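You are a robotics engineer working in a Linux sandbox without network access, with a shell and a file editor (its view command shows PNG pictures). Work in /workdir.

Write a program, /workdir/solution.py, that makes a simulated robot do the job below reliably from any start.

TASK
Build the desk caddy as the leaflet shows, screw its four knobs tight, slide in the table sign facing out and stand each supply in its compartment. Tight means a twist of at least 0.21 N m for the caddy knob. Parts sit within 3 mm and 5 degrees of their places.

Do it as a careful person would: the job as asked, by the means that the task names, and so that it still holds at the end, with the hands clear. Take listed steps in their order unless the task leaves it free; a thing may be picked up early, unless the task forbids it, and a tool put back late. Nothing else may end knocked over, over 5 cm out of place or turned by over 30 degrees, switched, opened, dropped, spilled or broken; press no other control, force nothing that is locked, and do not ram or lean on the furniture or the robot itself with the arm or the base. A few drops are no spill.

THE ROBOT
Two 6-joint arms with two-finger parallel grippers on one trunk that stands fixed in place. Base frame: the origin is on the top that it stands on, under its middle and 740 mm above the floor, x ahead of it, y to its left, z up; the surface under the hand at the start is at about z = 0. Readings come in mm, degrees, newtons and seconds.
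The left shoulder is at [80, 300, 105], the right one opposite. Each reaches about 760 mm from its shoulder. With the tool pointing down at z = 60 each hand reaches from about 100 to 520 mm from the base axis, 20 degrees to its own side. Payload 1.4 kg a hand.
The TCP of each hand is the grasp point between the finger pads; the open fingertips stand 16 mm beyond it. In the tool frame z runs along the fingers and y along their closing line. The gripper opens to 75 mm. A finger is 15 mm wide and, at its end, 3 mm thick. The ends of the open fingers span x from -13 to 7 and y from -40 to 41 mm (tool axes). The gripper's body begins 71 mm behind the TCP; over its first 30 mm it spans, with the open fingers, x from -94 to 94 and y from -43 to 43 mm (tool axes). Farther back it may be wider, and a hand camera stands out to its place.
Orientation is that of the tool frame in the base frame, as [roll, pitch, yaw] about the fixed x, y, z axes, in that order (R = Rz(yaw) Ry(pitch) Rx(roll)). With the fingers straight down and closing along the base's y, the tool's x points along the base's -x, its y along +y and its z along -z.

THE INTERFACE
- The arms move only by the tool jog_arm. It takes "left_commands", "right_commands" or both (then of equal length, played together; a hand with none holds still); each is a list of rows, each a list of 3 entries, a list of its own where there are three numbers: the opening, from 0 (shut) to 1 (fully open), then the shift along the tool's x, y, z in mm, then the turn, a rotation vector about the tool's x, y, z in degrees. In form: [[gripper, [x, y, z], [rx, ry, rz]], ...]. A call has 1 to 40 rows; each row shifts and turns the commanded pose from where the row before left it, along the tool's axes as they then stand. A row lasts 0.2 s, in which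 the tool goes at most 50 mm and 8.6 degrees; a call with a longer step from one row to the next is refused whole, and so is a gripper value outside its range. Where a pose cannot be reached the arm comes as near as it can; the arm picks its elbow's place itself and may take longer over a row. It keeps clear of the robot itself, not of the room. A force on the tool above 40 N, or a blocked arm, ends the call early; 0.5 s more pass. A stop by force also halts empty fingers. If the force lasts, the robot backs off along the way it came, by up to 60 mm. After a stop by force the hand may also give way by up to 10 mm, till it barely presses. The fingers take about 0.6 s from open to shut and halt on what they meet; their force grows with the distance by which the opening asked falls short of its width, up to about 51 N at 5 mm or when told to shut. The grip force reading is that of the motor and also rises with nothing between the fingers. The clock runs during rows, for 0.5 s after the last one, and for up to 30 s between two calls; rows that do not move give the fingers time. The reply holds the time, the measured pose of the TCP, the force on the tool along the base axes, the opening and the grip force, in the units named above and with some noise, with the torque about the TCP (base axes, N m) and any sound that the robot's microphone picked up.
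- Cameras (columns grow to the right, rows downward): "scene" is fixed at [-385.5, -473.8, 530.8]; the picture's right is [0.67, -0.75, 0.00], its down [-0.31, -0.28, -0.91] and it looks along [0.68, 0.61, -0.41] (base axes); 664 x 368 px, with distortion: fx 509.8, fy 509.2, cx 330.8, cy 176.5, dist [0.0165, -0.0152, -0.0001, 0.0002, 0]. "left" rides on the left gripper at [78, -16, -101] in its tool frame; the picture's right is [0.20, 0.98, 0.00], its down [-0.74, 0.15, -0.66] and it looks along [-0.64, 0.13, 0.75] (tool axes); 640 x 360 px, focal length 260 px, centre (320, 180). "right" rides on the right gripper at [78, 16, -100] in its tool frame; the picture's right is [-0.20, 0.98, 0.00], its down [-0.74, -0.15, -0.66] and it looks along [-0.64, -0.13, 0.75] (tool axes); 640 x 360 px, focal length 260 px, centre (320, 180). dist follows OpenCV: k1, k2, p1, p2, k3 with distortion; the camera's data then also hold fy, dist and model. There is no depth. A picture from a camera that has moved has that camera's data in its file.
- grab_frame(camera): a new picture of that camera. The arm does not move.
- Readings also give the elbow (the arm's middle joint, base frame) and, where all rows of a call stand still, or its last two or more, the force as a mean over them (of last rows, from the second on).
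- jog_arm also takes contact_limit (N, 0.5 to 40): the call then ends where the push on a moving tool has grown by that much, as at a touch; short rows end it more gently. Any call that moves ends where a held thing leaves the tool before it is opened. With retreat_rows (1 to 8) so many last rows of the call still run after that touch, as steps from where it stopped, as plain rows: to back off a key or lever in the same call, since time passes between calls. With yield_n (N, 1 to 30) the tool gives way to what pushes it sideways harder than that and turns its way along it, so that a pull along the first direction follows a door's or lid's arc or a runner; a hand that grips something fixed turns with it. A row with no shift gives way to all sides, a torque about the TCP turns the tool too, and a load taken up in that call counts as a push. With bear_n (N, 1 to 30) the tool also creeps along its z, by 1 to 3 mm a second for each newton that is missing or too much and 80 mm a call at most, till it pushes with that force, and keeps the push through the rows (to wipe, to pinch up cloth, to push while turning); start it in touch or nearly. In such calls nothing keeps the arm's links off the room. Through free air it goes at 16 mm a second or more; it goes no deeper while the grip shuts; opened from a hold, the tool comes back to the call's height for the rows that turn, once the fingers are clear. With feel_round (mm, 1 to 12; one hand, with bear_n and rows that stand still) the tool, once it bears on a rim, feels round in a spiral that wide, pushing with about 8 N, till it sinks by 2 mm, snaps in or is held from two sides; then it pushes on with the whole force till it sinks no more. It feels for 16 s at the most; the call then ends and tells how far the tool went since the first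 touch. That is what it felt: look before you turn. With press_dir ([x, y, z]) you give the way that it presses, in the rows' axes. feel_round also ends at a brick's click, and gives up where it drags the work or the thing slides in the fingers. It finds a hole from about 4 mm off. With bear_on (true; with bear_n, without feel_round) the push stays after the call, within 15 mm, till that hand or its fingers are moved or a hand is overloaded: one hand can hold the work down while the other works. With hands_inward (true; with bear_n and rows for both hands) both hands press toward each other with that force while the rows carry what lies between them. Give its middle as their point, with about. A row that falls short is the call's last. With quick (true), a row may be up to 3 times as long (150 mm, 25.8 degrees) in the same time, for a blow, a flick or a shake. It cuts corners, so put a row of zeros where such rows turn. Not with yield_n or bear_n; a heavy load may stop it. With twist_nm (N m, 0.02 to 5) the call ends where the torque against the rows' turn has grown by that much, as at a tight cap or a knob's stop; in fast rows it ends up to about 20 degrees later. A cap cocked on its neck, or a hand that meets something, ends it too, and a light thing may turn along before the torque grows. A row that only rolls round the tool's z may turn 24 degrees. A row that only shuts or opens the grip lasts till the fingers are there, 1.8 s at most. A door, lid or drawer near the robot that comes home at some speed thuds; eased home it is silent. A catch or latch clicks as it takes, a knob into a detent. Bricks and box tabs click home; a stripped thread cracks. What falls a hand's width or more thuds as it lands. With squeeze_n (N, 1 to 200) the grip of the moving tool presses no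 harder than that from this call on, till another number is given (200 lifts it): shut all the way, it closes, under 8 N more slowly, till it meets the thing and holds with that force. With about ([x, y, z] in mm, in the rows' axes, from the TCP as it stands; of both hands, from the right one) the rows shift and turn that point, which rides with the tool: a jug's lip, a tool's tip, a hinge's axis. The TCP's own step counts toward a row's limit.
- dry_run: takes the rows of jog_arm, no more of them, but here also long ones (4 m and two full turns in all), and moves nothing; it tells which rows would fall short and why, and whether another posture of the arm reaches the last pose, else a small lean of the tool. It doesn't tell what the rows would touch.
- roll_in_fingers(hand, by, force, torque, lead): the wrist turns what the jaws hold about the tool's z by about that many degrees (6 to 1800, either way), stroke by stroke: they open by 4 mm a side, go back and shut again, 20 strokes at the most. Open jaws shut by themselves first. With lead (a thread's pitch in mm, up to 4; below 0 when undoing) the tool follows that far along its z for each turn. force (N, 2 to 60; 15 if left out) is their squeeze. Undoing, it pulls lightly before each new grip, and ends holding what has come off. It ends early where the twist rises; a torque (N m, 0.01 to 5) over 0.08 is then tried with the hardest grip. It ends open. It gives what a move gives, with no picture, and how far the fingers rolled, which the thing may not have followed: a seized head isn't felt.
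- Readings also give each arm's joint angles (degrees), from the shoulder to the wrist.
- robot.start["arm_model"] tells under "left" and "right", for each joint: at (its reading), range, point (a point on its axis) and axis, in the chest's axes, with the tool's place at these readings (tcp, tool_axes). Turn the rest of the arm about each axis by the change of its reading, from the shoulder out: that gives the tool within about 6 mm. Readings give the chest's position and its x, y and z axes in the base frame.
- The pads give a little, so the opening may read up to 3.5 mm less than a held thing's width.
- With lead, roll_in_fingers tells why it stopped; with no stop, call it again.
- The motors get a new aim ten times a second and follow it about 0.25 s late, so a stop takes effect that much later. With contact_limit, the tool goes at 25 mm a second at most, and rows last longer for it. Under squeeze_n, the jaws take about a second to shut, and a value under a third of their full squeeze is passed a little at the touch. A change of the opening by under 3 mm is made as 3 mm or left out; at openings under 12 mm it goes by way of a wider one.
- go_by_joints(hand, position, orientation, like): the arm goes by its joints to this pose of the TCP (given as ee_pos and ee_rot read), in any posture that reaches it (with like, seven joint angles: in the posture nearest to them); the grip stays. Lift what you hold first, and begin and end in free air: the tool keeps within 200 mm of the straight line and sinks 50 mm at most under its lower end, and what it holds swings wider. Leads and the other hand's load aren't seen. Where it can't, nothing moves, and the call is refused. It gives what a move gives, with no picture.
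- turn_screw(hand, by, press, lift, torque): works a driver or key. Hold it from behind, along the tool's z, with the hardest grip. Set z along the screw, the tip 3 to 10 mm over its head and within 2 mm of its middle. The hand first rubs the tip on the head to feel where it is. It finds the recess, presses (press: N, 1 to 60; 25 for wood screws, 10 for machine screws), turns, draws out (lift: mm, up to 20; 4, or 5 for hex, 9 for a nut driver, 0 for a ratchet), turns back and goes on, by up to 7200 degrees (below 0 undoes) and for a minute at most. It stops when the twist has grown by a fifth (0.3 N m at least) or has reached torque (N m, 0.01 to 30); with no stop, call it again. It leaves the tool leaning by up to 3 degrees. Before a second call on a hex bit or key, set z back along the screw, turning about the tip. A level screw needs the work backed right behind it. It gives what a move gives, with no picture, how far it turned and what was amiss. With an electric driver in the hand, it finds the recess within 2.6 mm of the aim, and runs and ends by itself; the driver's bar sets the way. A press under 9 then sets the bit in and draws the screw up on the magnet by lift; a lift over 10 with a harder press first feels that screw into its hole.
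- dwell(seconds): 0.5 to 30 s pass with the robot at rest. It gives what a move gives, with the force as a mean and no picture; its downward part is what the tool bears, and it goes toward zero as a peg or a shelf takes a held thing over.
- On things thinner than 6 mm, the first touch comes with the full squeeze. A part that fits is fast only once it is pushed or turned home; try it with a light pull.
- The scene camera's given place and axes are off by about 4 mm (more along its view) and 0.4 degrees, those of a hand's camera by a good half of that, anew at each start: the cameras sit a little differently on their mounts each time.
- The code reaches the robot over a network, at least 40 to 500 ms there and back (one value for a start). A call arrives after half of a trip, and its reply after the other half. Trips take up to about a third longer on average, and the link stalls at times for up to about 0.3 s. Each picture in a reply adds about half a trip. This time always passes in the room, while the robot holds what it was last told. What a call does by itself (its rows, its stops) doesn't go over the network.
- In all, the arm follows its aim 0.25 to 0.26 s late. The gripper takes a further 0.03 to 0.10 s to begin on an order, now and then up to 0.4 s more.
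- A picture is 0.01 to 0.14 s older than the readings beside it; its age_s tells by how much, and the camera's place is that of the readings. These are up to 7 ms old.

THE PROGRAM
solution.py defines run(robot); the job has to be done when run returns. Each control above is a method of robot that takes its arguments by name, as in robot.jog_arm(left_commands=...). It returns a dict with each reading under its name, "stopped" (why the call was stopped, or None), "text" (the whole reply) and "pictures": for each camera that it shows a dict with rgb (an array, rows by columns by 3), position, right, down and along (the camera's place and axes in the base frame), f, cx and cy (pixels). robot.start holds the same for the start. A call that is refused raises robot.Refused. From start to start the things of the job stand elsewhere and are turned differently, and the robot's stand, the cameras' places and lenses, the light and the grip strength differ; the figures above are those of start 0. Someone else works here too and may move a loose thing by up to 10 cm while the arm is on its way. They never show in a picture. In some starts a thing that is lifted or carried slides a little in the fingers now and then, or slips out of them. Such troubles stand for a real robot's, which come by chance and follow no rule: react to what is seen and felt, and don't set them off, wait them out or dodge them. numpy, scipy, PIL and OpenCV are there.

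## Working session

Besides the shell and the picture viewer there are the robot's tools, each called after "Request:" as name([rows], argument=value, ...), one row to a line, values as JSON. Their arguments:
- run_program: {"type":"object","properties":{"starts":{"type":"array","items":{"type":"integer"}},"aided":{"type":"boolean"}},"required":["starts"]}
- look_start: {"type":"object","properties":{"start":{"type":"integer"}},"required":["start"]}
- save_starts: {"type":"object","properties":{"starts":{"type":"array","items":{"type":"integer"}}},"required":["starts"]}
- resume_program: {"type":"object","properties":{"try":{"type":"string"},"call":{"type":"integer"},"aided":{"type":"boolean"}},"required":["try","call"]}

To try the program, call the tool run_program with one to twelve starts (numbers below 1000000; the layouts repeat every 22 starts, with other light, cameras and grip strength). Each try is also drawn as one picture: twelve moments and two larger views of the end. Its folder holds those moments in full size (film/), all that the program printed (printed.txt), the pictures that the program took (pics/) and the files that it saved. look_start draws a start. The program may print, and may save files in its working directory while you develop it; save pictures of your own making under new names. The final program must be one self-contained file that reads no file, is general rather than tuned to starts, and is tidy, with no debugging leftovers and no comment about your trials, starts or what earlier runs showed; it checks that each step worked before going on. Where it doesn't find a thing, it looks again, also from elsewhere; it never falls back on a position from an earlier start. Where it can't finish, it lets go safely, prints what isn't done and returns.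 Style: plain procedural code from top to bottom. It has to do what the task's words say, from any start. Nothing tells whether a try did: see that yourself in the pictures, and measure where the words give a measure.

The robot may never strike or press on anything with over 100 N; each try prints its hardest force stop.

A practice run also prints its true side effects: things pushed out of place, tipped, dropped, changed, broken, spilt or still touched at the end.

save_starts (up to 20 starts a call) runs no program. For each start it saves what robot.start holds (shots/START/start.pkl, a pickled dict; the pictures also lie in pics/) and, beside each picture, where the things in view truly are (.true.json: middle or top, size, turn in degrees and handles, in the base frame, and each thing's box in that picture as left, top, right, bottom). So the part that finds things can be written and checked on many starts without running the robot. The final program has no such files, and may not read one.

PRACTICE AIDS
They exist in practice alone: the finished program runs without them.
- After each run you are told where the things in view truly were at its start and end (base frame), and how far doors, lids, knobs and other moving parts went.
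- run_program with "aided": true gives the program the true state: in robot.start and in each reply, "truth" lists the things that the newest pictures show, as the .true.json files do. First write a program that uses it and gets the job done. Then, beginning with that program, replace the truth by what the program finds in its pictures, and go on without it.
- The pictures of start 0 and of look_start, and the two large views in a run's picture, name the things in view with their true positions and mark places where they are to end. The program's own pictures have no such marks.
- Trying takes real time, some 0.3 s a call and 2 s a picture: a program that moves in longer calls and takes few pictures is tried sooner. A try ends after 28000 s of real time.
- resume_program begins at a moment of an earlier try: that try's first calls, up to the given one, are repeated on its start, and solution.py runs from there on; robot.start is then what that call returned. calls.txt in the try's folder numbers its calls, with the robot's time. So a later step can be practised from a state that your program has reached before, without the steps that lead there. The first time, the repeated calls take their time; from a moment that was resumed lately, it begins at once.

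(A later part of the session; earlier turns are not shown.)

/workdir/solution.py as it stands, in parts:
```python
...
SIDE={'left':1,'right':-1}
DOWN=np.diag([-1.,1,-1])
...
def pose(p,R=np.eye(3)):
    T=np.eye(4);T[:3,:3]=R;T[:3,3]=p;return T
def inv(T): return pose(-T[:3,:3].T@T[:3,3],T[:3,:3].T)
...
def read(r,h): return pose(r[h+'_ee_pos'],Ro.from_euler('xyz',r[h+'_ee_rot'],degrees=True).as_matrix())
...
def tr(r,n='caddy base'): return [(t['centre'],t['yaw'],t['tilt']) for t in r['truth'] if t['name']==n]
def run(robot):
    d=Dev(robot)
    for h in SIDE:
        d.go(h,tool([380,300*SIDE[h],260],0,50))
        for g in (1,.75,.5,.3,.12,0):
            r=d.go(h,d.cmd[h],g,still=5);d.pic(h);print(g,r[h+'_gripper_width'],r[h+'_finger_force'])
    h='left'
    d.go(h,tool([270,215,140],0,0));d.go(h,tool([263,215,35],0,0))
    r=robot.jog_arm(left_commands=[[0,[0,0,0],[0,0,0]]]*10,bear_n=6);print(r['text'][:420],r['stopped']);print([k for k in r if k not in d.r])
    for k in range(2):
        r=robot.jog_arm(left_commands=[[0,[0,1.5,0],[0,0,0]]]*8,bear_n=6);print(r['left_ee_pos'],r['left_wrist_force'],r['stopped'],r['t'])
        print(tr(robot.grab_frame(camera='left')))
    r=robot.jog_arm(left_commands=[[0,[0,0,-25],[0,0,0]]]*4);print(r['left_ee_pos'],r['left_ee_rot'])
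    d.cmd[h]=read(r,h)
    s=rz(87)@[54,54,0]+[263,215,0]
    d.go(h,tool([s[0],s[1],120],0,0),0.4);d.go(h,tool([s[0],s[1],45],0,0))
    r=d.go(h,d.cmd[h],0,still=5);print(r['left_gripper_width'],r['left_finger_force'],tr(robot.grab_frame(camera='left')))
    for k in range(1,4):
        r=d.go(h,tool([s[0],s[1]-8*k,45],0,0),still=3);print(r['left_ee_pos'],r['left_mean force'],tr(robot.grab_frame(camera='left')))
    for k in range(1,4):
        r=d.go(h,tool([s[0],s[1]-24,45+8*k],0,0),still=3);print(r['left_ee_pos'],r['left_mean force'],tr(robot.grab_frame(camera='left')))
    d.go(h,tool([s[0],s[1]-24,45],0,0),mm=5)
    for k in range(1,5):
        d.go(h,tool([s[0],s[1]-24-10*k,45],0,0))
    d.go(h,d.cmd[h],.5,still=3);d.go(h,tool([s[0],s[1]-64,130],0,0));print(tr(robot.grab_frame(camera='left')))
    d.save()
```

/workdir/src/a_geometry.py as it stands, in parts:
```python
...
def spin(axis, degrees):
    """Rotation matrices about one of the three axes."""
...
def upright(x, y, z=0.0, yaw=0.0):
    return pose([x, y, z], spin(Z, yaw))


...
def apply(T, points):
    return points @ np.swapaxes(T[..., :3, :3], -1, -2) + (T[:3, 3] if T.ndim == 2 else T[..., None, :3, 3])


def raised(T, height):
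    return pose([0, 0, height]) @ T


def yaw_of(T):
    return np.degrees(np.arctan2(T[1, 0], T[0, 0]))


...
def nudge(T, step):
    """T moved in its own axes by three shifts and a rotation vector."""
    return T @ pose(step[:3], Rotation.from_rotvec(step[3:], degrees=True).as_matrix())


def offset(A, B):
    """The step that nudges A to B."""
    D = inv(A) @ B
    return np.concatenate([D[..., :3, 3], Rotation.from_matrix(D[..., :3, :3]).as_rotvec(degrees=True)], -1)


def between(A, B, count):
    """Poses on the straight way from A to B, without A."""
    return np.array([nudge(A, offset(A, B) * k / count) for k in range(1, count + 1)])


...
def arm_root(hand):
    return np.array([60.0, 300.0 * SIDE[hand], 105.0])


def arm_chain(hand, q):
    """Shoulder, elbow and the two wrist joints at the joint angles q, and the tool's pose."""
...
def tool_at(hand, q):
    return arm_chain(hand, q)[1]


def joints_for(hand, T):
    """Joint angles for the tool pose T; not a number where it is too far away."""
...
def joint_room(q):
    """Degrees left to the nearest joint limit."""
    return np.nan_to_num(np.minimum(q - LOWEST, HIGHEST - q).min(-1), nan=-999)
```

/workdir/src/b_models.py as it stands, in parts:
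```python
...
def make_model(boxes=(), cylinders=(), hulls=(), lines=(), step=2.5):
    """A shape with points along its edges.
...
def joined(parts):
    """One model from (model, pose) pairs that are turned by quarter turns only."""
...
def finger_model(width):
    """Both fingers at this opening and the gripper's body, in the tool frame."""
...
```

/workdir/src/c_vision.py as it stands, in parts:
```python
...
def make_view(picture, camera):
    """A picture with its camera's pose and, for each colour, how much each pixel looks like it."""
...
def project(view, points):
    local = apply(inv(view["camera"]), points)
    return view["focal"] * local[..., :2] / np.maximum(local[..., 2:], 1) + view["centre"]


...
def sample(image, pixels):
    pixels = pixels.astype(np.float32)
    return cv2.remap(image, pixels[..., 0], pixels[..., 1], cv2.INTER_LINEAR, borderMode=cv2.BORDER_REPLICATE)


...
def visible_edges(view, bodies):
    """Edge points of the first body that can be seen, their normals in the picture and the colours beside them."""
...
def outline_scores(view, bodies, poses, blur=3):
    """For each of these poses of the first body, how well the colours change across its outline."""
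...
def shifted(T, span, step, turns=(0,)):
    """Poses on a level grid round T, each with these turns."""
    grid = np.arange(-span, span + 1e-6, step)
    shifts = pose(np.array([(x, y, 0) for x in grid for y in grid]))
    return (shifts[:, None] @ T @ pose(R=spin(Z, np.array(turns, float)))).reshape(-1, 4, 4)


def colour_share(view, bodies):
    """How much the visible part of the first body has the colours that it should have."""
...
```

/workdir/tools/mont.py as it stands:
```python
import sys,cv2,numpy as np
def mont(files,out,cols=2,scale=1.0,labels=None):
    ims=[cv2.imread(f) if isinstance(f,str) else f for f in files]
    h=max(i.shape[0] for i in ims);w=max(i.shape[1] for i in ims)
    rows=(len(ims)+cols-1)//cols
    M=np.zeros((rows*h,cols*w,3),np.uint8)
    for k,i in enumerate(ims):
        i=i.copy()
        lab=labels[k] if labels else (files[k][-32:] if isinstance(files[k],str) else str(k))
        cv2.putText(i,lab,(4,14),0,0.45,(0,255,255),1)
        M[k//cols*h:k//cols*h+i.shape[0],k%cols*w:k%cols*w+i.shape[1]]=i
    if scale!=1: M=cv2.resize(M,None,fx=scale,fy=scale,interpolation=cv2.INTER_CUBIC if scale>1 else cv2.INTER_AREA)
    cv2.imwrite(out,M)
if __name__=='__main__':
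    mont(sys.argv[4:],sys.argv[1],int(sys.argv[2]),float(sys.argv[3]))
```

```bash
cd /workdir
cat > src/d_motion.py <<'E'
# ---------------------------------------------------------------- where the hands really are

def read_pose(reading, hand):
    return pose(reading[hand + "_ee_pos"], Rotation.from_euler("xyz", reading[hand + "_ee_rot"], degrees=True).as_matrix())


def motor_joints(job, hand):
    return joints_for(hand, read_pose(job["reading"], hand))


def true_pose(job, hand, q=None):
    """The fingers' real pose at these motor readings, or at the present ones."""
    error = job["error"][hand]
    return pose(error[6:]) @ tool_at(hand, (motor_joints(job, hand) if q is None else q) + error[:6])


def joints_to_reach(job, hand, T):
    """The motor readings at which the fingers really have the pose T."""
    error = job["error"][hand]
    return joints_for(hand, pose(-error[6:]) @ T) - error[:6]


def other(hand):
    return "left" if hand == "right" else "right"


# ---------------------------------------------------------------- keeping clear

FINGER_BALLS = np.array([(3, 1.5, 13, 3), (-4, 1.5, 7, 3), (4, 2.5, 2, 4), (-11, 2, 0, 4), (2, 3, -12, 6), (-19, 2, -12, 6),
                         (0, 6, -28, 9), (-28, 4, -28, 8), (0, 10, -47, 13), (-36, 6, -50, 12), (2, 13, -60, 14)])
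BODY_BALLS = np.array([(x, y, -90, 24) for x in (-70, -38, -4) for y in (-20, 20)] + [(-44, 0, -125, 45), (40, 0, -112, 16)])
MAST_BALLS = np.array([(0, 0, 5, 52), (0, 0, 55, 38)] + [(-0.34 * (z - 60), 0, z, 28) for z in range(90, 620, 30)])
LEAFLET_SLOPE, LEAFLET_HEIGHT, SIDE_STEP = 0.4, 290, 10


def arm_balls(job, hand, q, width):
    """Centres and radii of balls that cover the hand, and of balls that cover the arm's links."""
    error = job["error"][hand]
    joints, T = arm_chain(hand, q + error[:6])
    fingers = [FINGER_BALLS * [1, s, 1, 1] + [0, s * width / 2, 0, 0] for s in (1, -1)]
    local = np.vstack(fingers + [BODY_BALLS, [[*job["mount"][hand][:3, 3], 22]]])
    links = [a + (b - a) * k / count for a, b, count in zip(joints, joints[1:], (5, 5, 1)) for k in range(1, count + 1)]
    return (apply(T, local[:, :3]) + error[6:], local[:, 3]), (np.stack(links, -2) + error[6:], np.full(len(links), 44.0))


def gap_to_thing(thing, centres, radii):
    model, local = thing["model"], apply(inv(thing["pose"]), centres)[..., None, :]
    beyond = np.maximum(model["low"] - local, local - model["high"])
    round_ones = model["cylinders"]
    beside = np.linalg.norm(local[..., :2] - round_ones[:, :2], axis=-1) - round_ones[:, 2]
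    over = np.maximum(round_ones[:, 3] - local[..., Z], local[..., Z] - round_ones[:, 4])
    gaps = [np.linalg.norm(np.maximum(d, 0), axis=-1) + np.minimum(d.max(-1), 0) for d in (beyond, np.stack([beside, over], -1))]
    return (np.concatenate(gaps, -1).min(-1) - radii).min(-1)


def gap_to_balls(centres, radii, other_centres, other_radii):
    distance = np.linalg.norm(centres[..., :, None, :] - other_centres[..., None, :, :], axis=-1)
    return (distance - radii[:, None] - other_radii).min((-1, -2))


def gap_to_room(job, centres, radii):
    """Clearance from the leaflets that lean at the far side of the table and from the walls."""
    x, y, z = np.moveaxis(centres, -1, 0)
    far_edge, (right, left) = job["far edge"], job["side edges"]
    front = far_edge[np.clip((y / SIDE_STEP).astype(int) + len(far_edge) // 2, 0, len(far_edge) - 1)]
    leaflet = np.maximum((front + LEAFLET_SLOPE * z - x) / np.hypot(1, LEAFLET_SLOPE), z - LEAFLET_HEIGHT)
    return (np.minimum.reduce([leaflet, job["back wall"] - x, left - y, y - right]) - radii).min(-1)


def clearance(job, hand, q, width, load=None, ignore=()):
    """For each row of q, the least gap from the arm and its load, (model, grip), to anything else."""
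    (centres, radii), (links, link_radii) = arm_balls(job, hand, q, width)
    gaps = [(centres[..., Z] - radii).min(-1) * 4]
    if load:
        carried = apply(true_pose(job, hand, q) @ load[1], load[0]["points"][::3])
        centres, radii = np.concatenate([centres, carried], -2), np.r_[radii, np.zeros(carried.shape[-2])]
    column = np.array([arm_root(h) + [0, 0, z] for h in SIDE for z in (-80, -40, 0)])
    gaps.append(gap_to_balls(centres, radii, column, np.full(len(column), 55.0)))
    gaps.append(gap_to_balls(centres, radii, links[..., :4, :], link_radii[:4]))
    centres, radii = np.concatenate([centres, links], -2), np.r_[radii, link_radii]
    gaps += [gap_to_room(job, centres, radii), gap_to_balls(centres, radii, MAST_BALLS[:, :3], MAST_BALLS[:, 3])]
    for their_centres, their_radii in arm_balls(job, other(hand), motor_joints(job, other(hand)), 75):
        gaps.append(gap_to_balls(centres, radii, their_centres[::2], their_radii[::2] + 20))
    for thing in standing_things(job):
        near = (np.linalg.norm(centres - thing["pose"][:3, 3], axis=-1) - radii).min(0) < 190
        if near.any() and not any(thing is t for t in ignore):
            gaps.append(gap_to_thing(thing, centres[:, near], radii[near]))
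    return np.nan_to_num(np.min(gaps, 0), nan=-999)


def standing_things(job):
    """What stands on the table by itself; parts that are built in belong to the caddy's shape."""
    return [t for t in job["things"] if t["state"] == "loose"]


def load_of(job, hand):
    thing = job["held"][hand]
    return thing and (thing["model"], thing["grip"])


# ---------------------------------------------------------------- moving

def take_reading(job, hand, reading, resync):
    job["reading"] = reading
    now = motor_joints(job, hand)
    job["aim"][hand] = now if resync or reading["stopped"] else np.clip(job["aim"][hand], now - 2.5, now + 2.5)
    return reading


def drive(job, hand, path, rest=1, **options):
    """Leads the motors' aim through these joint angles, one row each, and lets the arm come to rest."""
    poses = tool_at(hand, np.vstack([job["aim"][hand], *path]))
    opening = float(np.clip(job["opening"][hand] / 75, 0, 1))
    rows = [[opening, step[:3].tolist(), step[3:].tolist()] for step in map(offset, poses[:-1], poses[1:])]
    rows += [[opening, [0, 0, 0], [0, 0, 0]]] * rest
    for first in range(0, len(rows), 40):
        reading = job["robot"].jog_arm(**{hand + "_commands": rows[first:first + 40]}, **options)
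        if reading["stopped"]:
            break
    job["aim"][hand] = path[-1] if len(path) else job["aim"][hand]
    return take_reading(job, hand, reading, "bear_n" in options or "yield_n" in options)


def joint_path(hand, start, end, mm=42, degrees=7.5):
    """Joint angles from start to end, in even steps no longer than given."""
    fine = tool_at(hand, np.linspace(start, end, 13))
    steps = offset(fine[:-1], fine[1:]) * 12
    count = max(np.linalg.norm(steps[:, :3], axis=1).max() / mm, np.linalg.norm(steps[:, 3:], axis=1).max() / degrees)
    return np.linspace(start, end, int(count) + 2)[1:]


def straight_path(job, hand, start, end, mm=30, degrees=6):
    """Motor angles that lead the fingers straight from one real pose to another."""
    step = offset(start, end)
    count = int(max(np.linalg.norm(step[:3]) / mm, np.linalg.norm(step[3:]) / degrees)) + 1
    return joints_to_reach(job, hand, between(start, end, count))


def move_straight(job, hand, goal, mm=30, degrees=6, **options):
    path = straight_path(job, hand, true_pose(job, hand, job["aim"][hand]), goal, mm, degrees)
    if joint_room(path).min() < 0.2:
        raise RuntimeError("a pose is out of reach")
    return drive(job, hand, path, **options)


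def lifted(hand, q, height, inward):
    """A posture with the wrist higher and nearer to the arm's root; the hand tilts outward as far as it has to."""
    T = tool_at(hand, q)
    wrist = apply(T, WRIST_IN_TOOL)
    out = (wrist - arm_root(hand)) * [1, 1, 0]
    reach = np.linalg.norm(out)
    goal = wrist + [0, 0, height] - out / reach * min(inward, reach - 170)
    for tilt in range(0, 70, 5):
        R = Rotation.from_rotvec(np.cross(out / reach, [0, 0, 1]) * tilt, degrees=True).as_matrix() @ T[:3, :3]
        higher = joints_for(hand, pose(goal - R @ WRIST_IN_TOOL, R))
        if joint_room(higher) > min(1.0, joint_room(q)):
            return higher
    return q


def free_way(job, hand, start, end, room=22):
    """A path between two postures that keeps clear of everything, or None."""
    width, load = max(job["opening"][hand], job["reading"][hand + "_gripper_width"]), load_of(job, hand)
    at_ends = clearance(job, hand, np.array([start, end]), width, load)
    for height, inward in ((0, 0), (40, 0), (80, 0), (130, 0), (80, 100), (180, 60), (130, 200), (220, 300)):
        stops = [start, lifted(hand, start, height, inward), lifted(hand, end, height, inward), end] if height else [start, end]
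        fine = np.vstack([joint_path(hand, a, b, 15, 5) for a, b in zip(stops, stops[1:])])
        places = tool_at(hand, fine)[:, :3, 3]
        from_ends = np.linalg.norm(places[:, None] - tool_at(hand, np.array([start, end]))[:, :3, 3], axis=2)
        needed = np.minimum(room, (at_ends - 2 + 0.1 * from_ends).min(1))
        if (clearance(job, hand, fine, width, load) >= needed).all():
            return np.vstack([joint_path(hand, a, b) for a, b in zip(stops, stops[1:])])
    return None


def travel(job, hand, q):
    """Takes the arm through free air to this posture."""
    path = free_way(job, hand, job["aim"][hand], q)
    if path is None:
        raise RuntimeError("there is no free way")
    if drive(job, hand, path)["stopped"]:
        raise RuntimeError("the arm met something on its way")


def set_opening(job, hand, width, **options):
    job["opening"][hand] = width
    return drive(job, hand, [], **options)[hand + "_gripper_width"]


def park(job, hand):
    travel(job, hand, np.array([-15, -35, 85, 80, 90, 0.0]))


E
cat > src/e_looking.py <<'E'
# ---------------------------------------------------------------- looking with the hand cameras

ON_TABLE = [30, 30, 2, 0.6, 0.6, 20]
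IN_FINGERS = [3, 0.5, 3, 0.7, 3, 0.7]


def look(job, hand):
    view = make_view(job["robot"].grab_frame(camera=hand)["pictures"][hand], None)
    view.update(hand=hand, joints=motor_joints(job, hand), fingers=finger_model(job["reading"][hand + "_gripper_width"]))
    place_camera(job, view)
    if job["held"][hand]:
        job["held"][hand]["pose"] = view["tool"] @ job["held"][hand]["grip"]
    return view


def place_camera(job, view):
    view["tool"] = true_pose(job, view["hand"], view["joints"])
    view["camera"] = view["tool"] @ job["mount"][view["hand"]]


def scene(job, view, thing):
    """The thing, followed by all that may hide it in this view or lie behind it."""
    around = standing_things(job) + [t for t in [job["held"][view["hand"]]] if t]
    near = [t for t in around if t is not thing and np.linalg.norm((t["pose"] - thing["pose"])[:2, 3]) < 170]
    return [thing, dict(model=view["fingers"], pose=view["tool"])] + near


def measure_mount(job, views):
    """Finds where the camera really sits on its hand from the outline of the open fingers."""
    hand, found = views[0]["hand"], []
    for view in views:
        fingers = dict(model=view["fingers"], pose=view["tool"])
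        share = fit(view, [fingers], [2.5, 2.5, 2.5, 0.25, 0.25, 0.25], stages=[(match_by_colour, 16)] + ROUGH_TO_FINE)
        found.append((share, inv(fingers["pose"]) @ view["camera"]))
    job["mount"][hand] = max(found, key=lambda f: f[0])[1]


def viewpoints(job, hand, target, distance, steepest=0, flattest=50, room=35):
    """Free postures from which the camera sees the target, at about this distance, past the fingers."""
    swing = joints_for(hand, pose(np.r_[target[:2], 0] + [44, 0, 50], DOWN))
    swing = -SIDE[hand] * np.degrees(np.arctan2(*(target - arm_root(hand))[1::-1]))
    low, high = [max(swing - 70, -140), -55, 35, 0, 40, -110], [min(swing + 70, 140), 60, 140, 82, 140, 110]
    q = job["random"].uniform(low, high, (30000, 6))
    camera = true_pose(job, hand, q) @ job["mount"][hand]
    local = apply(inv(camera), target[None])[:, 0]
    u, v, away = local[:, X] / local[:, Z], local[:, Y] / local[:, Z], np.linalg.norm(local, axis=1)
    slant = np.degrees(np.arccos((camera[:, Z, 3] - target[Z]) / away))
    spread = 75 / away
    good = ((local[:, Z] > 0) & (np.abs(u) < 0.6) & (v > spread - 0.68) & (v < np.minimum(spread - 0.55, -0.3) + 0.12)
            & (away > distance[0]) & (away < distance[1]) & (slant > steepest) & (slant < flattest))
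    q = q[good][:150]
    if len(q):
        lowest = arm_balls(job, hand, q, 75)[0][0][..., Z].min(1)
        q = q[(clearance(job, hand, q, 75, load_of(job, hand)) > room) & (lowest > job["safe height"])]
    return q


def nearest_posture(job, hand, postures):
    return postures[np.argmin(np.abs((postures - job["aim"][hand]) * [1.3, 1, 1, 1, 1, 0.8]).sum(1))]


# ---------------------------------------------------------------- calibration

def solve_errors(job, sightings):
    """Joint errors and shifts of both arms, and the base's place, that explain all sightings of the base."""
    base = job["caddy"]
    usual = np.tile([3, 3, 3, 3, 3, 3, 4, 4, 4.0], 2)

    def misfit(x):
        errors = dict(job, error=dict(left=x[:9], right=x[9:18]))
        found = np.array([true_pose(errors, hand, q) @ seen for hand, q, seen, _ in sightings])
        noise = np.array([s[3] for s in sightings])[:, None] * [0.7, 0.7, 0.7, 0.25, 0.25, 0.2]
        return np.r_[(offset(upright(x[18], x[19], 0, x[20]), found) / noise).ravel(), x[:18] / usual]

    start = np.r_[job["error"]["left"], job["error"]["right"], base["pose"][:2, 3], yaw_of(base["pose"])]
    x = least_squares(misfit, start, loss="soft_l1", f_scale=2).x
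    job["error"] = dict(left=x[:9], right=x[9:18])
    base["pose"] = upright(x[18], x[19], 0, x[20])


def most_telling(job, hand, postures, done):
    """The posture whose picture adds most to what is known about the arm's errors."""
    def slopes(q):
        def base_seen(error):
            return inv(true_pose(dict(error={hand: error}), hand, q)) @ job["caddy"]["pose"]
        return np.stack([offset(base_seen(np.zeros(9)), base_seen(e)) for e in np.eye(9)], -1) / np.c_[[1, 1, 1, 0.3, 0.3, 0.3]]

    known = np.eye(9) / 9 + sum((s.T @ s for s in map(slopes, done)), np.zeros((9, 9)))
    new = slopes(postures)
    gain = np.linalg.slogdet(known + np.swapaxes(new, 1, 2) @ new)[1]
    return postures[np.argmax(gain - 0.004 * np.abs(postures - job["aim"][hand]).sum(1))]


def calibrate(job, hand, sightings, views):
    """Looks at the base from several postures to learn how the real hand differs from its readings."""
    base, done = job["caddy"], []
    middle = base["pose"][:3, 3] + [0, 0, 15]
    for distance in (330, 430, 600):
        postures = np.vstack([viewpoints(job, hand, middle, (220, distance), flattest=distance / 15 + 30) for _ in range(2)])
        if len(postures) > 40:
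            break
    for _ in range(14):
        if len(done) == 8 or len(postures) == 0:
            break
        q = most_telling(job, hand, postures, done) if done else nearest_posture(job, hand, postures)
        postures = postures[(postures != q).any(1)]
        if free_way(job, hand, job["aim"][hand], q) is None:
            continue
        travel(job, hand, q)
        view, seen = look(job, hand), dict(base)
        bodies = [seen, dict(model=view["fingers"], pose=view["tool"])]
        for span, step, turns, blur in ((72, 6, range(-12, 13, 4), 5), (9, 3, (-3, 0, 3), 3)):
            poses = shifted(seen["pose"], span, step, turns)
            seen["pose"] = poses[outline_scores(view, bodies, poses, blur).argmax()]
        share = fit(view, bodies, [30, 30, 20, 5, 5, 10], stages=[(match_by_colour, 14)] * 2 + ROUGH_TO_FINE)
        views.append(view)
        note("calibrate", hand, share, offset(base["pose"], seen["pose"]))
        if share > 0.45:
            away = np.linalg.norm(view["camera"][:3, 3] - middle)
            sightings.append((hand, view["joints"], inv(view["tool"]) @ seen["pose"], max(1, (away / 280) ** 2)))
            done.append(view["joints"])
            solve_errors(job, sightings)
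    return len(done) >= 4


E
sed -i '/swing = joints_for(hand, pose(np.r_\[target/d' src/e_looking.py
cat > dev/hooks.py <<'E'
# ---- dev hooks
import pickle,time,base64,zlib,traceback
np.set_printoptions(precision=2,suppress=True,linewidth=190)
LOG=[];DEV=dict(calls=0,t0=time.time(),t=0,ck=[])
def note(*a):
    print(f"[{DEV['calls']} {DEV['t']:.0f}s]",*[round(float(x),2) if isinstance(x,(float,np.floating)) else x for x in a])
def strip(job): return {k:v for k,v in job.items() if k not in('robot','views')}
def checkpoint(job,name):
    j=strip(job);j['reading']={k:v for k,v in j['reading'].items() if k!='pictures'}
    pickle.dump(j,open(f"ck_{DEV['calls']}.pkl",'wb'));note('CHECKPOINT',name)
class Spy:
    Refused=None
    def __init__(s,robot): s.r=robot;s.start=robot.start;s.Refused=robot.Refused
    def __getattr__(s,n):
        f=getattr(s.r,n)
        def g(**k):
            DEV['calls']+=1;r=f(**k);DEV['t']=r.get('t',DEV['t'])
            if r.get('truth') is not None: DEV['truth']=r['truth']
            if r.get('stopped'): note('STOPPED',n,r['stopped'][:150])
            LOG.append(('call',DEV['calls'],n,k,{a:b for a,b in r.items() if a!='pictures'}))
            return r
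        return g
_look=look
def look(job,hand):
    v=_look(job,hand)
    LOG.append(('view',DEV['calls'],dict(png=cv2.imencode('.png',v['rgb'].astype(np.uint8))[1],f=v['focal'],c=v['centre'],hand=hand,joints=v['joints'],width=job['reading'][hand+'_gripper_width'],tool=v['tool'],camera=v['camera'],
        things=[{k:(x.copy() if isinstance(x,np.ndarray) else x) for k,x in t.items() if k!='model'} for t in job['things']])))
    return v
_drive=drive
def drive(job,hand,path,rest=1,**o):
    a=job['aim'][hand].copy();q0=motor_joints(job,hand);r=_drive(job,hand,path,rest,**o)
    LOG.append(('drive',DEV['calls'],hand,a,np.array(path),q0,motor_joints(job,hand),o,r['stopped']));return r
def truth(name): return [(t['centre'],t.get('yaw'),t.get('tilt')) for t in DEV.get('truth',[]) if name in t['name']]
def finish():
    pickle.dump(LOG,open('log.pkl','wb'));note('real time',time.time()-DEV['t0'])
def restore(robot):
    job=pickle.loads(zlib.decompress(base64.b64decode(STATE)));job['robot']=Spy(robot);job['views']=[];DEV['calls']=STATE_CALL;return job
E
cat > tools/build.py <<'E'
import sys,glob,zlib,base64
# build.py [dev/exp.py [RUNDIR CALL]]  -> solution.py ; without arguments the clean final file
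src=''.join(open(f).read() for f in sorted(glob.glob('/workdir/src/*.py')))
if len(sys.argv)>1:
    src+='\n'+open('/workdir/dev/hooks.py').read()
    if len(sys.argv)>2:
        d=glob.glob(f'/workdir/runs/{sys.argv[2]}*')[0]
        src+=f"\nSTATE_CALL={sys.argv[3]}\nSTATE='{base64.b64encode(zlib.compress(open(f'{d}/ck_{sys.argv[3]}.pkl','rb').read())).decode()}'\n"
    else: src+='\nSTATE=None\n'
    src+=open(sys.argv[1]).read()
    src+='''
def run(robot):
    try: main(robot)
    except Exception: traceback.print_exc(file=__import__('sys').stdout)
    finally: finish()
'''
else:
    import re
    src=re.sub(r'(?m)^ *(note|checkpoint)\(.*\n','',src).rstrip()+'\n'
compile(src,'solution.py','exec');open('/workdir/solution.py','w').write(src);print(len(src.splitlines()),'lines')
E
cat > src/z_main.py <<'E'
def new_job(robot):
    job = dict(robot=robot, reading=robot.start, things=[], random=np.random.default_rng(0),
               error={hand: np.zeros(9) for hand in SIDE}, held=dict.fromkeys(SIDE), aim={}, opening={}, mount={})
    job.update({"far edge": np.full(301, 410.0), "back wall": 600, "side edges": (-570, 570), "safe height": 175})
    for hand in SIDE:
        picture = robot.start["pictures"][hand]
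        axes = Rotation.from_matrix(np.array([picture["right"], picture["down"], picture["along"]]).T).as_matrix()
        job["mount"][hand] = inv(read_pose(robot.start, hand)) @ pose(picture["position"], axes)
        job["aim"][hand] = motor_joints(job, hand)
        job["opening"][hand] = 75
    return job


E
cat > dev/x1.py <<'E'
def main(robot):
    job=new_job(Spy(robot));views=[]
    for hand in SIDE:
        v=[look(job,hand)];park(job,hand);v.append(look(job,hand));m=job['mount'][hand];measure_mount(job,v);note(hand,offset(inv(m),inv(job['mount'][hand])))
    job['caddy']=dict(name='caddy',model=BASE,pose=upright(263+20,215-25,0,87+5),state='loose');job['things'].append(job['caddy'])
    sightings=[]
    for hand in SIDE:
        set_opening(job,hand,0)
        note(calibrate(job,hand,sightings,views));park(job,hand)
    note(job['error'],job['caddy']['pose'][:2,3],yaw_of(job['caddy']['pose']))
    note(np.array([offset(job['caddy']['pose'],true_pose(job,h,q)@s) for h,q,s,_ in sightings]))
    checkpoint(job,'calibrated')
E
python3 tools/build.py dev/x1.py && cat > dev/off.py <<'E'
import glob,sys,pickle
sys.path.insert(0,'/workdir/tools')
from mont import mont
for f in sorted(glob.glob('/workdir/src/*.py')): exec(compile(open(f).read(),f,'exec'))
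np.set_printoptions(precision=2,suppress=True,linewidth=190)
def note(*a): print(*[round(float(x),2) if isinstance(x,(float,np.floating)) else x for x in a])
def checkpoint(*a): pass
def rundir(r): return sorted(glob.glob(f'/workdir/runs/{r}*'))[0]
def log(r): return pickle.load(open(rundir(r)+'/log.pkl','rb'))
def ck(r,c): return pickle.load(open(rundir(r)+f'/ck_{c}.pkl','rb'))
def toview(d):
    v=make_view(dict(rgb=cv2.imdecode(d['png'],1),f=d['f'],cx=d['c'][0]+.5,cy=d['c'][1]+.5),d['camera']);v.update(hand=d['hand'],joints=d['joints'],tool=d['tool'],fingers=finger_model(d['width']),things=d['things'],width=d['width']);return v
def views(r,calls=None): return {l[1]:toview(l[2]) for l in log(r) if l[0]=='view' and (calls is None or l[1] in calls)}
def draw(view,bodies=(),s=2,crop=None,gamma=.8):
    im=cv2.resize(np.clip(255*(view['rgb']/255)**gamma,0,255).astype(np.uint8)[...,::-1],None,fx=s,fy=s,interpolation=cv2.INTER_CUBIC)
    for n,b in enumerate(bodies):
        E=visible_edges(view,[b]+[c for c in bodies if c is not b]) if len(b['model']['points']) else None
        for p,N in zip((project(view,apply(b['pose'],E['points']))+.5)*s-.5,E['normals']):
            t=np.array([N[1],-N[0]])*s*.4;cv2.line(im,tuple(np.round((p-t)*8).astype(int)),tuple(np.round((p+t)*8).astype(int)),(255,0,255),1,cv2.LINE_AA,3)
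    im=im[::-1,::-1].copy()
    if crop: x,y,a,b=crop;im=im[max(0,int((y-b)*s)):int((y+b)*s),max(0,int((x-a)*s)):int((x+a)*s)].copy()
    return im
def classes(view):
    pal=np.array([[120,160,120],[120,190,230],[30,70,140],[0,0,255],[0,255,255],[0,255,0],[255,0,0],[200,200,0],[255,255,255],[0,140,255],[255,0,160],[60,60,60],[0,0,0]],float)
    M=view['like'];return (pal[M.argmax(0)]*M.max(0)[...,None]).astype(np.uint8)[::-1,::-1].copy()
class Fake:
    def __init__(s,n): s.start=pickle.load(open(f'/workdir/shots/{n}/start.pkl','rb'))
E
cat > /tmp/t.py <<'E'
exec(open('/workdir/dev/off.py').read())
import time
job=new_job(Fake(0));t=time.time()
for h in SIDE:
    q=np.array([-15,-35,85,80,90,0.0]);print(tool_at(h,q)[:3,3],clearance(job,h,np.array([job['aim'][h],q]),75));p=free_way(job,h,job['aim'][h],q);print(None if p is None else len(p),time.time()-t)
    for d in (330,430,600): print(len(viewpoints(job,h,np.array([263,215,15.]),(220,d),flattest=d/15+30)),time.time()-t)
E
python3 /tmp/t.py
```

```text
838 lines
[227.58 344.9  336.53] [-3.03 92.81]
8 0.004547595977783203
7 0.04123711585998535
19 0.07592988014221191
14 0.11179900169372559
[ 227.58 -344.9   336.53] [-2.73 93.17]
8 0.11600637435913086
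0 0.14559197425842285
38 0.17801117897033691
74 0.21273231506347656
```

```bash
cd /workdir && python3 - <<'E'
import re
s=open('src/e_looking.py').read()
a=s.index('def viewpoints');b=s.index('def nearest_posture')
s=s[:a]+'''def viewpoints(job, hand, target, distance, slant=(0, 50), room=35):
    """Free postures from which the camera sees the target past the fingers, from this far and this slant."""
    low, high = zip(distance, slant, (0, 360), (0, 360), (14, 22), (-25, 25))
    away, slant, bearing, roll, up, aside = job["random"].uniform(low, high, (5000, 6)).T
    sight = spin(Z, bearing) @ spin(Y, 180 - slant)
    camera = pose(target - away[:, None] * sight[..., Z], sight @ spin(Z, roll) @ spin(Y, aside) @ spin(X, -up))
    q = joints_to_reach(job, hand, camera @ inv(job["mount"][hand]))
    q = q[(joint_room(q) > 6) & (np.abs(q[:, 4] - 90) < 55) & (q[:, 3] > -30)][:200]
    if len(q):
        lowest = arm_balls(job, hand, q, 75)[0][0][..., Z].min(1)
        q = q[(clearance(job, hand, q, 75, load_of(job, hand)) > room) & (lowest > job["safe height"])]
    return q


'''+s[b:]
s=s.replace("np.vstack([viewpoints(job, hand, middle, (220, distance), flattest=distance / 15 + 30) for _ in range(2)])","viewpoints(job, hand, middle, (220, distance), (0, distance / 15 + 30))")
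open('src/e_looking.py','w').write(s)
E
sed -i 's/flattest=d\/15+30/(0,d\/15+30)/' /tmp/t.py && python3 /tmp/t.py && python3 tools/build.py dev/x1.py
```

```text
[227.58 344.9  336.53] [-3.03 92.81]
8 0.004827976226806641
7 0.025953292846679688
12 0.04436516761779785
10 0.06347775459289551
[ 227.58 -344.9   336.53] [-2.73 93.17]
8 0.06746912002563477
5 0.08608293533325195
37 0.1051182746887207
39 0.12383008003234863
833 lines
```

Request:
run_program(starts=[0], aided=true)

```text
start 0: the program ran to its end; ended at 68 s after 42 calls; force stops 0; side effects: none; picture: runs/011_start0/film.png
truly, at the start (base frame, mm): caddy base middle [263.0, 215.0, 40.0], turned 87.0 degrees; corner post middle [325.0, 504.0, 33.0], turned 103.0 degrees; yellow caddy wall middle [294.0, 405.0, 36.0], turned -90.0 degrees; green caddy wall middle [338.0, 405.0, 36.0], turned -90.0 degrees; blue caddy wall middle [250.0, 405.0, 36.0], turned -90.0 degrees; lower divider middle [255.0, 45.0, 35.0], turned -90.0 degrees; upper divider middle [295.0, 45.0, 35.0], turned -90.0 degrees; table sign middle [190.0, 45.0, 30.0], turned -90.0 degrees; crayon tube middle [364.0, 60.0, 51.0], turned 76.0 degrees; glue stick middle [125.0, -156.0, 55.0], turned -11.0 degrees; glue bottle middle [73.0, 125.0, 65.0], turned -99.0 degrees; pencil tube middle [219.0, -61.0, 56.0], turned 62.0 degrees; caddy knob middle [404.0, 351.0, 7.0], turned 82.0 degrees; caddy knob middle [400.0, 182.0, 7.0], turned 50.0 degrees; caddy knob middle [140.0, -47.0, 7.0], turned 47.0 degrees; caddy knob middle [373.0, -66.0, 7.0], turned 137.0 degrees
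truly, at the end (base frame, mm): caddy base middle [263.0, 215.0, 40.0], turned 87.0 degrees; corner post middle [234.0, 522.0, 33.0], turned 33.0 degrees; corner post middle [325.0, 504.0, 33.0], turned 103.0 degrees; red caddy wall middle [203.0, 405.0, 36.0], turned -90.0 degrees; yellow caddy wall middle [294.0, 405.0, 36.0], turned -90.0 degrees; green caddy wall middle [338.0, 405.0, 36.0], turned -90.0 degrees; blue caddy wall middle [250.0, 405.0, 36.0], turned -90.0 degrees; lower divider middle [255.0, 45.0, 35.0], turned -90.0 degrees; upper divider middle [295.0, 45.0, 35.0], turned -90.0 degrees; table sign middle [190.0, 45.0, 30.0], turned -90.0 degrees; glue stick middle [125.0, -156.0, 55.0], turned -11.0 degrees; glue bottle middle [73.0, 125.0, 65.0], turned -99.0 degrees; pencil tube middle [219.0, -61.0, 56.0], turned 62.0 degrees; caddy knob middle [404.0, 351.0, 7.0], turned 82.0 degrees; caddy knob middle [400.0, 182.0, 7.0], turned 50.0 degrees; caddy knob middle [140.0, -47.0, 7.0], turned 47.0 degrees
[3 3s] left [-0.53  1.79 -1.74 -0.31 -0.01  0.13]
[6 6s] right [ 2.11 -0.52 -2.1   0.24 -0.01 -0.1 ]
[9 10s] calibrate left 0.89 [13.82 25.79  3.68  2.29  2.37 -4.04]
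[11 17s] calibrate left 0.92 [1.91 0.55 1.74 0.39 0.55 0.06]
[13 19s] calibrate left 0.95 [ 0.29 -0.71  0.17  0.34  0.58  0.41]
[15 26s] calibrate left 0.88 [ 1.7   0.36 -2.42  0.84 -0.42  0.36]
[17 28s] calibrate left 0.92 [ 0.26 -0.55 -1.89  0.46  0.54 -0.04]
[19 30s] calibrate left 0.91 [ 0.1  -1.3  -0.64  0.12 -0.13 -0.01]
[21 32s] calibrate left 0.89 [ 1.39 -0.15 -0.59  0.19 -0.21  0.11]
[23 34s] calibrate left 0.9 [-0.26 -1.44 -0.02 -0.1   0.1   0.01]
[23 34s] True
[27 42s] calibrate right 0.88 [-12.18  10.37  -4.48   0.57   1.01   0.45]
[29 46s] calibrate right 0.94 [ 0.18 -0.63  0.61  0.27  0.11 -0.23]
[31 49s] calibrate right 0.9 [ 1.79  2.67  1.76 -0.35 -0.28  0.  ]
[33 53s] calibrate right 0.8 [-1.71 -0.57 -0.86  0.29 -0.24  0.19]
[35 57s] calibrate right 0.95 [ 1.49 -1.22  0.58  0.11 -0.58 -0.28]
[37 59s] calibrate right 0.93 [ 0.01 -2.48 -0.04  0.08 -0.42 -0.45]
[39 61s] calibrate right 0.93 [ 1.49  0.23 -0.88  0.1  -0.43 -0.16]
[41 63s] calibrate right 0.88 [ 1.17  0.21  0.11 -0.26 -0.39 -0.16]
[41 63s] True
[42 68s] {'left': array([ 0.86, -0.  , -0.7 , -1.06,  1.84, -1.51, -0.18, -0.21, -2.35]), 'right': array([-0.19,  0.33,  0.53, -1.66,  0.24,  0.85,  0.18,  0.21,  2.25])} [269.83 215.87] 86.75
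[42 68s] [[-1.04  0.2  -0.13  0.06 -0.01 -0.27]
 [-0.18  0.99  1.72  0.51  0.35 -0.18]
 [ 0.27  0.24  1.07  0.58  0.51  0.22]
 [ 0.53 -0.43 -0.89  0.42 -0.39  0.3 ]
 [-0.35  0.49 -1.54  0.31  0.45 -0.08]
 [-0.19 -0.51 -0.4   0.08 -0.15 -0.06]
 [ 0.95 -0.03 -0.39  0.13 -0.17  0.08]
 [-0.17 -1.22 -0.04 -0.09  0.1   0.01]
 [-0.53  0.71 -0.81  0.39  0.05  0.31]
 [ 0.27 -0.37  0.91  0.59  0.26  0.08]
 [-0.11  0.56  0.67 -0.01 -0.08  0.07]
 [-1.53  0.2  -0.14  0.51 -0.13  0.32]
 [ 0.04 -0.14 -0.08  0.35 -0.41 -0.08]
 [-0.82 -1.6   0.01  0.25 -0.36 -0.29]
 [ 0.7   0.27 -0.71  0.15 -0.37 -0.1 ]
 [ 0.88  0.17 -0.02 -0.22 -0.33 -0.12]]
[42 68s] CHECKPOINT calibrated
[42 68s] real time 43.24
```

```bash
cd /workdir && cat > /tmp/t.py <<'E'
exec(open('/workdir/dev/off.py').read())
for l in log('011'):
    if l[0]=='drive' and len(l[4]):
        _,c,h,a,p,q0,q1,o,st=l
        prev=p[-2] if len(p)>1 else a
        print(c,h[0],'lag',p[-1]-q1,'last',p[-1]-prev,'q',q1.round())
E
python3 /tmp/t.py; grep -n "x" runs/011_start0/calls.txt | tail -2; python3 - <<'E'
import pickle
L=pickle.load(open('/workdir/runs/011_start0/log.pkl','rb'))
print([l for l in L if l[0]=='call'][5][4]['text'][:900])
E
```

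```text
2 l lag [-1.91 -0.13  0.18  0.73 -1.25 -1.02] last [-1.94 -7.54  1.06  0.08  0.04 -0.09] q [-13. -35.  85.  79.  91.   1.]
5 r lag [ 0.5  -0.36  0.01  0.25  0.33  0.2 ] last [-1.94 -7.67  1.41 -0.23  0.05 -0.07] q [-16. -35.  85.  80.  90.  -0.]
8 l lag [ 0.27 -0.16  0.82 -0.52 -0.63  0.47] last [ 1.11  2.13  1.69 -0.82 -2.67  5.19] q [ -4. -14. 101.  72.  64.  51.]
10 l lag [ 0.29  0.12 -0.4   0.38  0.76 -0.57] last [ 2.75  0.52  0.04  0.28  2.54 -4.13] q [ 70.   0. 103.  79. 131. -59.]
12 l lag [-0.21  0.3  -0.53  0.4  -0.32  0.4 ] last [-2.57  0.4  -2.25  0.61 -0.51  4.17] q [ 63.   1.  97.  81. 131. -47.]
14 l lag [-0.27  0.69 -0.04  0.43 -0.65  0.48] last [-3.08  0.1   0.05  0.01 -2.48  3.72] q [-32.   4.  98.  81.  54.  68.]
16 l lag [ 0.22 -0.59  0.96 -0.09  0.1   0.26] last [  2.98 -11.18   3.03  -1.07   2.32   5.07] q [-21. -39. 109.  77.  63.  88.]
18 l lag [ 0.52 -0.78  0.72 -0.13  0.51  0.48] last [ 5.33 -0.56  3.75 -4.71  4.36 -0.13] q [ -5. -41. 121.  63.  75.  88.]
20 l lag [-0.32  0.19 -0.02 -0.06 -0.63 -0.42] last [-0.31  7.63 -4.94  4.66 -1.94 -2.91] q [ -6. -11. 102.  82.  69.  77.]
22 l lag [ 0.61 -0.56 -0.11 -0.56  0.53  0.7 ] last [ 8.5  -0.64 -2.36 -2.2   6.86  6.82] q [ 19. -12.  95.  76.  88.  96.]
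24 l lag [-1.57 -0.45 -0.46  0.6  -1.28 -1.34] last [-2.88 -1.83 -0.79  0.41  0.12 -8.07] q [-13. -35.  85.  79.  91.   1.]
26 r lag [ 0.28  0.68 -0.75  0.33  0.4  -0.27] last [ 5.67  2.58  0.4  -1.89  0.66 -2.3 ] q [ 58.  -2.  91.  55.  98. -30.]
28 r lag [ 0.37 -0.95  2.47 -0.97  0.42 -0.28] last [ 1.64  3.13 -5.04  1.75  0.67 -5.76] q [  80.   40.   22.   79.  107. -105.]
30 r lag [ 0.02 -1.32  1.51 -0.24  0.53 -0.12] last [ 2.78 -3.3   7.19  0.28  4.    9.08] q [ 97.  21.  66.  80. 131. -50.]
32 r lag [-0.11  0.46 -0.16 -0.49 -0.5  -0.25] last [-5.24  0.8  -1.26 -0.14 -6.45 -0.33] q [ 39.  28.  54.  79.  61. -54.]
34 r lag [-0.07 -0.6  -0.01  0.06 -0.49  0.31] last [ 0.   -1.82  3.13 -1.79 -0.76  7.48] q [ 39.   2. 101.  51.  49.  58.]
36 r lag [-0.32 -0.64  0.94 -1.   -0.62  0.76] last [-1.35 -3.41  6.57 -9.66 -1.91  5.9 ] q [ 34. -12. 126.  14.  42.  81.]
38 r lag [ 0.52  0.69 -0.22 -0.97  0.67  0.33] last [ 1.03  5.38 -4.37 -2.64  2.39  6.86] q [ 36.   3. 114.   6.  48. 102.]
40 r lag [ 0.15 -0.24 -0.79  0.52  0.19  0.4 ] last [ 6.64 -2.19 -1.58  4.67  9.6   2.19] q [ 57.  -3. 110.  18.  77. 109.]
42 r lag [-0.48 -0.46 -0.02  0.38 -0.5  -0.5 ] last [-4.78 -2.12 -1.62  4.08  0.85 -7.27] q [-15. -35.  85.  80.  90.   1.]
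taken
```

```bash
cd /workdir && cat >> src/d_motion.py <<'E'
def approach(job, hand, goal, lag, back, **options):
    """Backs off and comes to the goal with every joint turning the same way each time.

    The joints' friction then leaves the same lag behind the aim, which is returned for the next time.
    """
    q = joints_to_reach(job, hand, goal)
    away = joints_to_reach(job, hand, pose(back) @ goal) + 1.2 * np.array([1, 0, 0, 0, -1, 1])
    if not min(joint_room(q + lag), joint_room(away + lag)) > 0.2:
        raise RuntimeError("a pose is out of reach")
    path = [joint_path(hand, job["aim"][hand], away + lag, 25, 5), [away + lag], joint_path(hand, away + lag, q + lag, 3, 1)]
    drive(job, hand, np.vstack(path), **options)
    return job["aim"][hand] - motor_joints(job, hand)


def carry_on(job, hand, shift, mm=8, **options):
    """Moves the aim straight on by this shift in the room's axes."""
    start = true_pose(job, hand, job["aim"][hand])
    return move_straight(job, hand, pose(shift) @ start, mm, **options)


E
cat >> src/e_looking.py <<'E'
# ---------------------------------------------------------------- finding one thing again

def groove_turn(view, post):
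    """The quarter turn that puts the model's grooves where the post's top shows its notches, and how clearly."""
    spots = np.array([(9, 0, 66), (8, 1, 66), (8, -1, 66), (8, 7, 66), (8, -7, 66)])
    sides = post["pose"] @ pose(R=spin(Z, 90.0 * np.arange(4)))
    colours = np.log(sample(view["rgb"], project(view, apply(sides, spots))) + 6)
    notch = np.linalg.norm(colours[:, :3] - np.median(colours[:, 3:], (0, 1)), axis=2).mean(1)
    pairs = notch + np.roll(notch, -1)
    return 90 * pairs.argmax(), pairs.max() - np.sort(pairs)[-2]


def locate(job, view, thing, span=6):
    """Fits a standing thing to this view within span of where it was; tells whether it is there."""
    seen = dict(thing)
    bodies = [seen] + scene(job, view, thing)[1:]
    round_one = len(thing["model"]["low"]) == 0
    turns = [0] if round_one else range(-45, 45, 9) if thing["model"] is POST else (-6, -3, 0, 3, 6)
    for reach, step, angles, blur in ((span, 4, turns, 4), (4, 1.5, [0] if round_one else (-3, 0, 3), 2))[span < 10:]:
        poses = shifted(seen["pose"], reach, step, angles)
        seen["pose"] = poses[outline_scores(view, bodies, poses, blur).argmax()]
    level = upright(*seen["pose"][:2, 3], thing["height"], yaw_of(seen["pose"]))
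    share = fit(view, bodies, ON_TABLE, level, ROUGH_TO_FINE[1:])
    if thing["model"] is POST:
        turn, sure = groove_turn(view, seen)
        note("grooves", turn, sure)
        if turn and sure > 0.1:
            seen["pose"], level = seen["pose"] @ upright(0, 0, 0, turn), level @ upright(0, 0, 0, turn)
            share = fit(view, bodies, ON_TABLE, level, ROUGH_TO_FINE[2:])
    colours = colour_share(view, bodies)
    note("locate", thing["name"], share, colours, offset(thing["pose"], seen["pose"]))
    if share < 0.4 or colours < 0.3:
        return False
    thing["pose"] = seen["pose"]
    return True


def locate_in_hand(job, view, thing):
    """Fits the held thing to this view; tells whether it is in the fingers."""
    seen = dict(thing)
    bodies = [seen] + scene(job, view, thing)[1:]
    tool = view["tool"]
    leeway = np.abs(thing["grip"][:3, :3].T) @ np.reshape(IN_FINGERS, (2, 3)).T
    share = fit(view, bodies, leeway.T.ravel(), stages=ROUGH_TO_FINE[1:])
    colours = colour_share(view, bodies)
    note("in hand", thing["name"], share, colours, offset(inv(thing["grip"]), inv(seen["pose"]) @ tool))
    if share < 0.4 or colours < 0.3:
        return False
    thing.update(pose=seen["pose"], grip=inv(tool) @ seen["pose"])
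    return True


E
cat > src/h_skills.py <<'E'
# ---------------------------------------------------------------- picking up

def grasp_at(point, yaw=0, tilt=0):
    """The tool's pose in a thing's frame, with the middle of the pads at this point."""
    return pose(point, spin(Z, yaw) @ spin(Y, -tilt) @ DOWN) @ pose([2, 0, 0])


def pick(job, hand, thing, grasp, width):
    """Takes a standing thing with this grasp; width is the opening on the way in."""
    job["opening"][hand] = width
    travel(job, hand, joints_to_reach(job, hand, thing["pose"] @ grasp @ pose([0, 0, -70])))
    if not locate(job, look(job, hand), thing, 30):
        return False
    lag, way_in = np.zeros(6), (thing["pose"] @ grasp)[:3, Z]
    for _ in range(4):
        lag = approach(job, hand, thing["pose"] @ grasp @ pose([0, 0, -22]), lag, -12 * way_in)
        view = look(job, hand)
        if not locate(job, view, thing):
            return False
        miss = offset(thing["pose"] @ grasp @ pose([0, 0, -22]), view["tool"])
        note("pick miss", miss, lag)
        if (np.abs(miss) < [1.5, 1.2, 3, 1, 1, 1]).all():
            break
    carry_on(job, hand, (22 - miss[Z]) * way_in)
    view = look(job, hand)
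    locate(job, view, thing)
    note("at grasp", offset(thing["pose"] @ grasp, view["tool"]))
    held_width = set_opening(job, hand, 0, rest=4)
    note("width", held_width)
    step = offset(thing["pose"] @ grasp, view["tool"]) * [1, 0, 1, 0, 1, 0]
    thing.update(state="held", grip=inv(nudge(grasp, step)))
    job["held"][hand] = thing
    carry_on(job, hand, [0, 0, 35])
    return locate_in_hand(job, look(job, hand), thing)


# ---------------------------------------------------------------- putting parts in

def line_up(job, hand, seat, height, tolerance=0.6):
    """Brings the held part to this height over its seat in the caddy, guided by the camera."""
    thing, caddy, lag = job["held"][hand], job["caddy"], np.zeros(6)
    for _ in range(6):
        lag = approach(job, hand, caddy["pose"] @ raised(seat, height) @ inv(thing["grip"]), lag, [0, 0, 10])
        view = look(job, hand)
        if not (locate(job, view, caddy) and locate_in_hand(job, view, thing)):
            return False
        miss = offset(caddy["pose"] @ raised(seat, height), thing["pose"])
        note("line up miss", miss, lag)
        if (np.abs(miss) < [tolerance, tolerance, 2, 0.8, 0.8, 0.5]).all():
            break
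    return True


def build_in(job, thing, seat):
    thing.update(state="built", seat=seat)
    built = [(t["model"], t["seat"]) for t in job["things"] if t["state"] == "built"]
    job["caddy"]["model"] = joined([(BASE, np.eye(4))] + built)


E
cat > dev/stub0.py <<'E'
def stub(job):
    def add(name,model,x,y,z,yaw): job['things'].append(dict(name=name,model=model,pose=upright(x+5,y,z,yaw),height=z,state='loose'))
    job['caddy']['height']=0
    for i,(x,y,a) in enumerate([(234,522,33),(325,504,103),(297,580,-103),(320,632,33)]): add(f'post{i}',POST,x,y,0,a)
    for n,c,x in (('red',RED,206),('blue',BLUE,248),('yellow',YELLOW,292),('green',GREEN,336)): add(n,WALL[c],x,405,5,-90)
    add('lower',LOWER,255,45,5,-90);add('upper',UPPER,295,45,5,-90);add('sign',SIGN,190,45,5,-90)
    for i,(x,y) in enumerate([(404,351),(400,182),(140,-47),(373,-66)]): add(f'knob{i}',KNOB,x,y,0,0)
    add('crayons',CRAYONS,364,60,0,0);add('bottle',BOTTLE,73,125,0,0);add('stick',STICK,125,-156,0,0);add('pencils',PENCILS,219,-61,0,0)
    for t in list(job['things']):
        if t['height']==5: w=30 if t['name']=='sign' else 60;add('rack',make_model([(-w,w,-20,20,0,18,BROWN)]),t['pose'][0,3]-5,t['pose'][1,3],0,-90)
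    job['far edge'][:]=450;job['far edge'][150+49:]=620;job['side edges']=(-800,1000)
def T_(job,n): return next(t for t in job['things'] if t['name']==n)
def relink(job):
    for t in job['things']:
        if t['name'].startswith('post'): t['model']=POST
def best_grasp(job,hand,thing,grasps,seats,height):
    out=[]
    for g in grasps:
        for s in seats:
            P=np.array([thing['pose']@g,thing['pose']@g@pose([0,0,-70]),job['caddy']['pose']@s@g,job['caddy']['pose']@raised(s,height+15)@g])
            q=joints_to_reach(job,hand,P);r=joint_room(q).min()
            if r>2:
                c=clearance(job,hand,q,45,ignore=[thing,job['caddy']]).min();out.append((min(r,15)+min(c,10),r,c,g,s))
    b=max(out,key=lambda o:o[0]);note('grasp',b[:3],yaw_of(b[4]));return b[3:]
POST_SEATS=[upright(x,y,6,90*k) for k,(x,y) in enumerate(CORNERS)]
def rel(job,hand,seat):
    t=job['held'][hand];return offset(job['caddy']['pose']@seat,true_pose(job,hand)@t['grip'])
E
cat dev/stub0.py > dev/x2.py; cat >> dev/x2.py <<'E'
def main(robot):
    job=restore(robot);stub(job);hand='left';seats=list(POST_SEATS)
    for i in range(2):
        t=T_(job,f'post{i}')
        g,s=best_grasp(job,hand,t,[grasp_at([0,0,56],y,k) for y in (0,90,180,270) for k in (0,10)],seats,76);seats=[x for x in seats if x is not s]
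        if not pick(job,hand,t,g,45): return
        travel(job,hand,joints_to_reach(job,hand,job['caddy']['pose']@raised(s,95)@inv(t['grip'])))
        line_up(job,hand,s,78);checkpoint(job,'hover')
        for k in range(8):
            r=carry_on(job,hand,[0,0,-4 if k<4 else -15],mm=4);note(rel(job,hand,s),r[hand+'_wrist_force'])
            if k==3:
                v=look(job,hand);locate(job,v,job['caddy']);locate_in_hand(job,v,t);note(rel(job,hand,s),truth('base'))
                if rel(job,hand,s)[2]>70: return
        r=carry_on(job,hand,[0,0,-6],mm=4);note(rel(job,hand,s),r[hand+'_wrist_force'])
        set_opening(job,hand,45,rest=3);job['held'][hand]=None;build_in(job,t,s)
        carry_on(job,hand,[0,0,70],mm=20);locate(job,look(job,hand),job['caddy']);note(truth('base'),truth('post'))
        checkpoint(job,'placed')
E
python3 tools/build.py dev/x2.py 011 42
```

```text
997 lines
```

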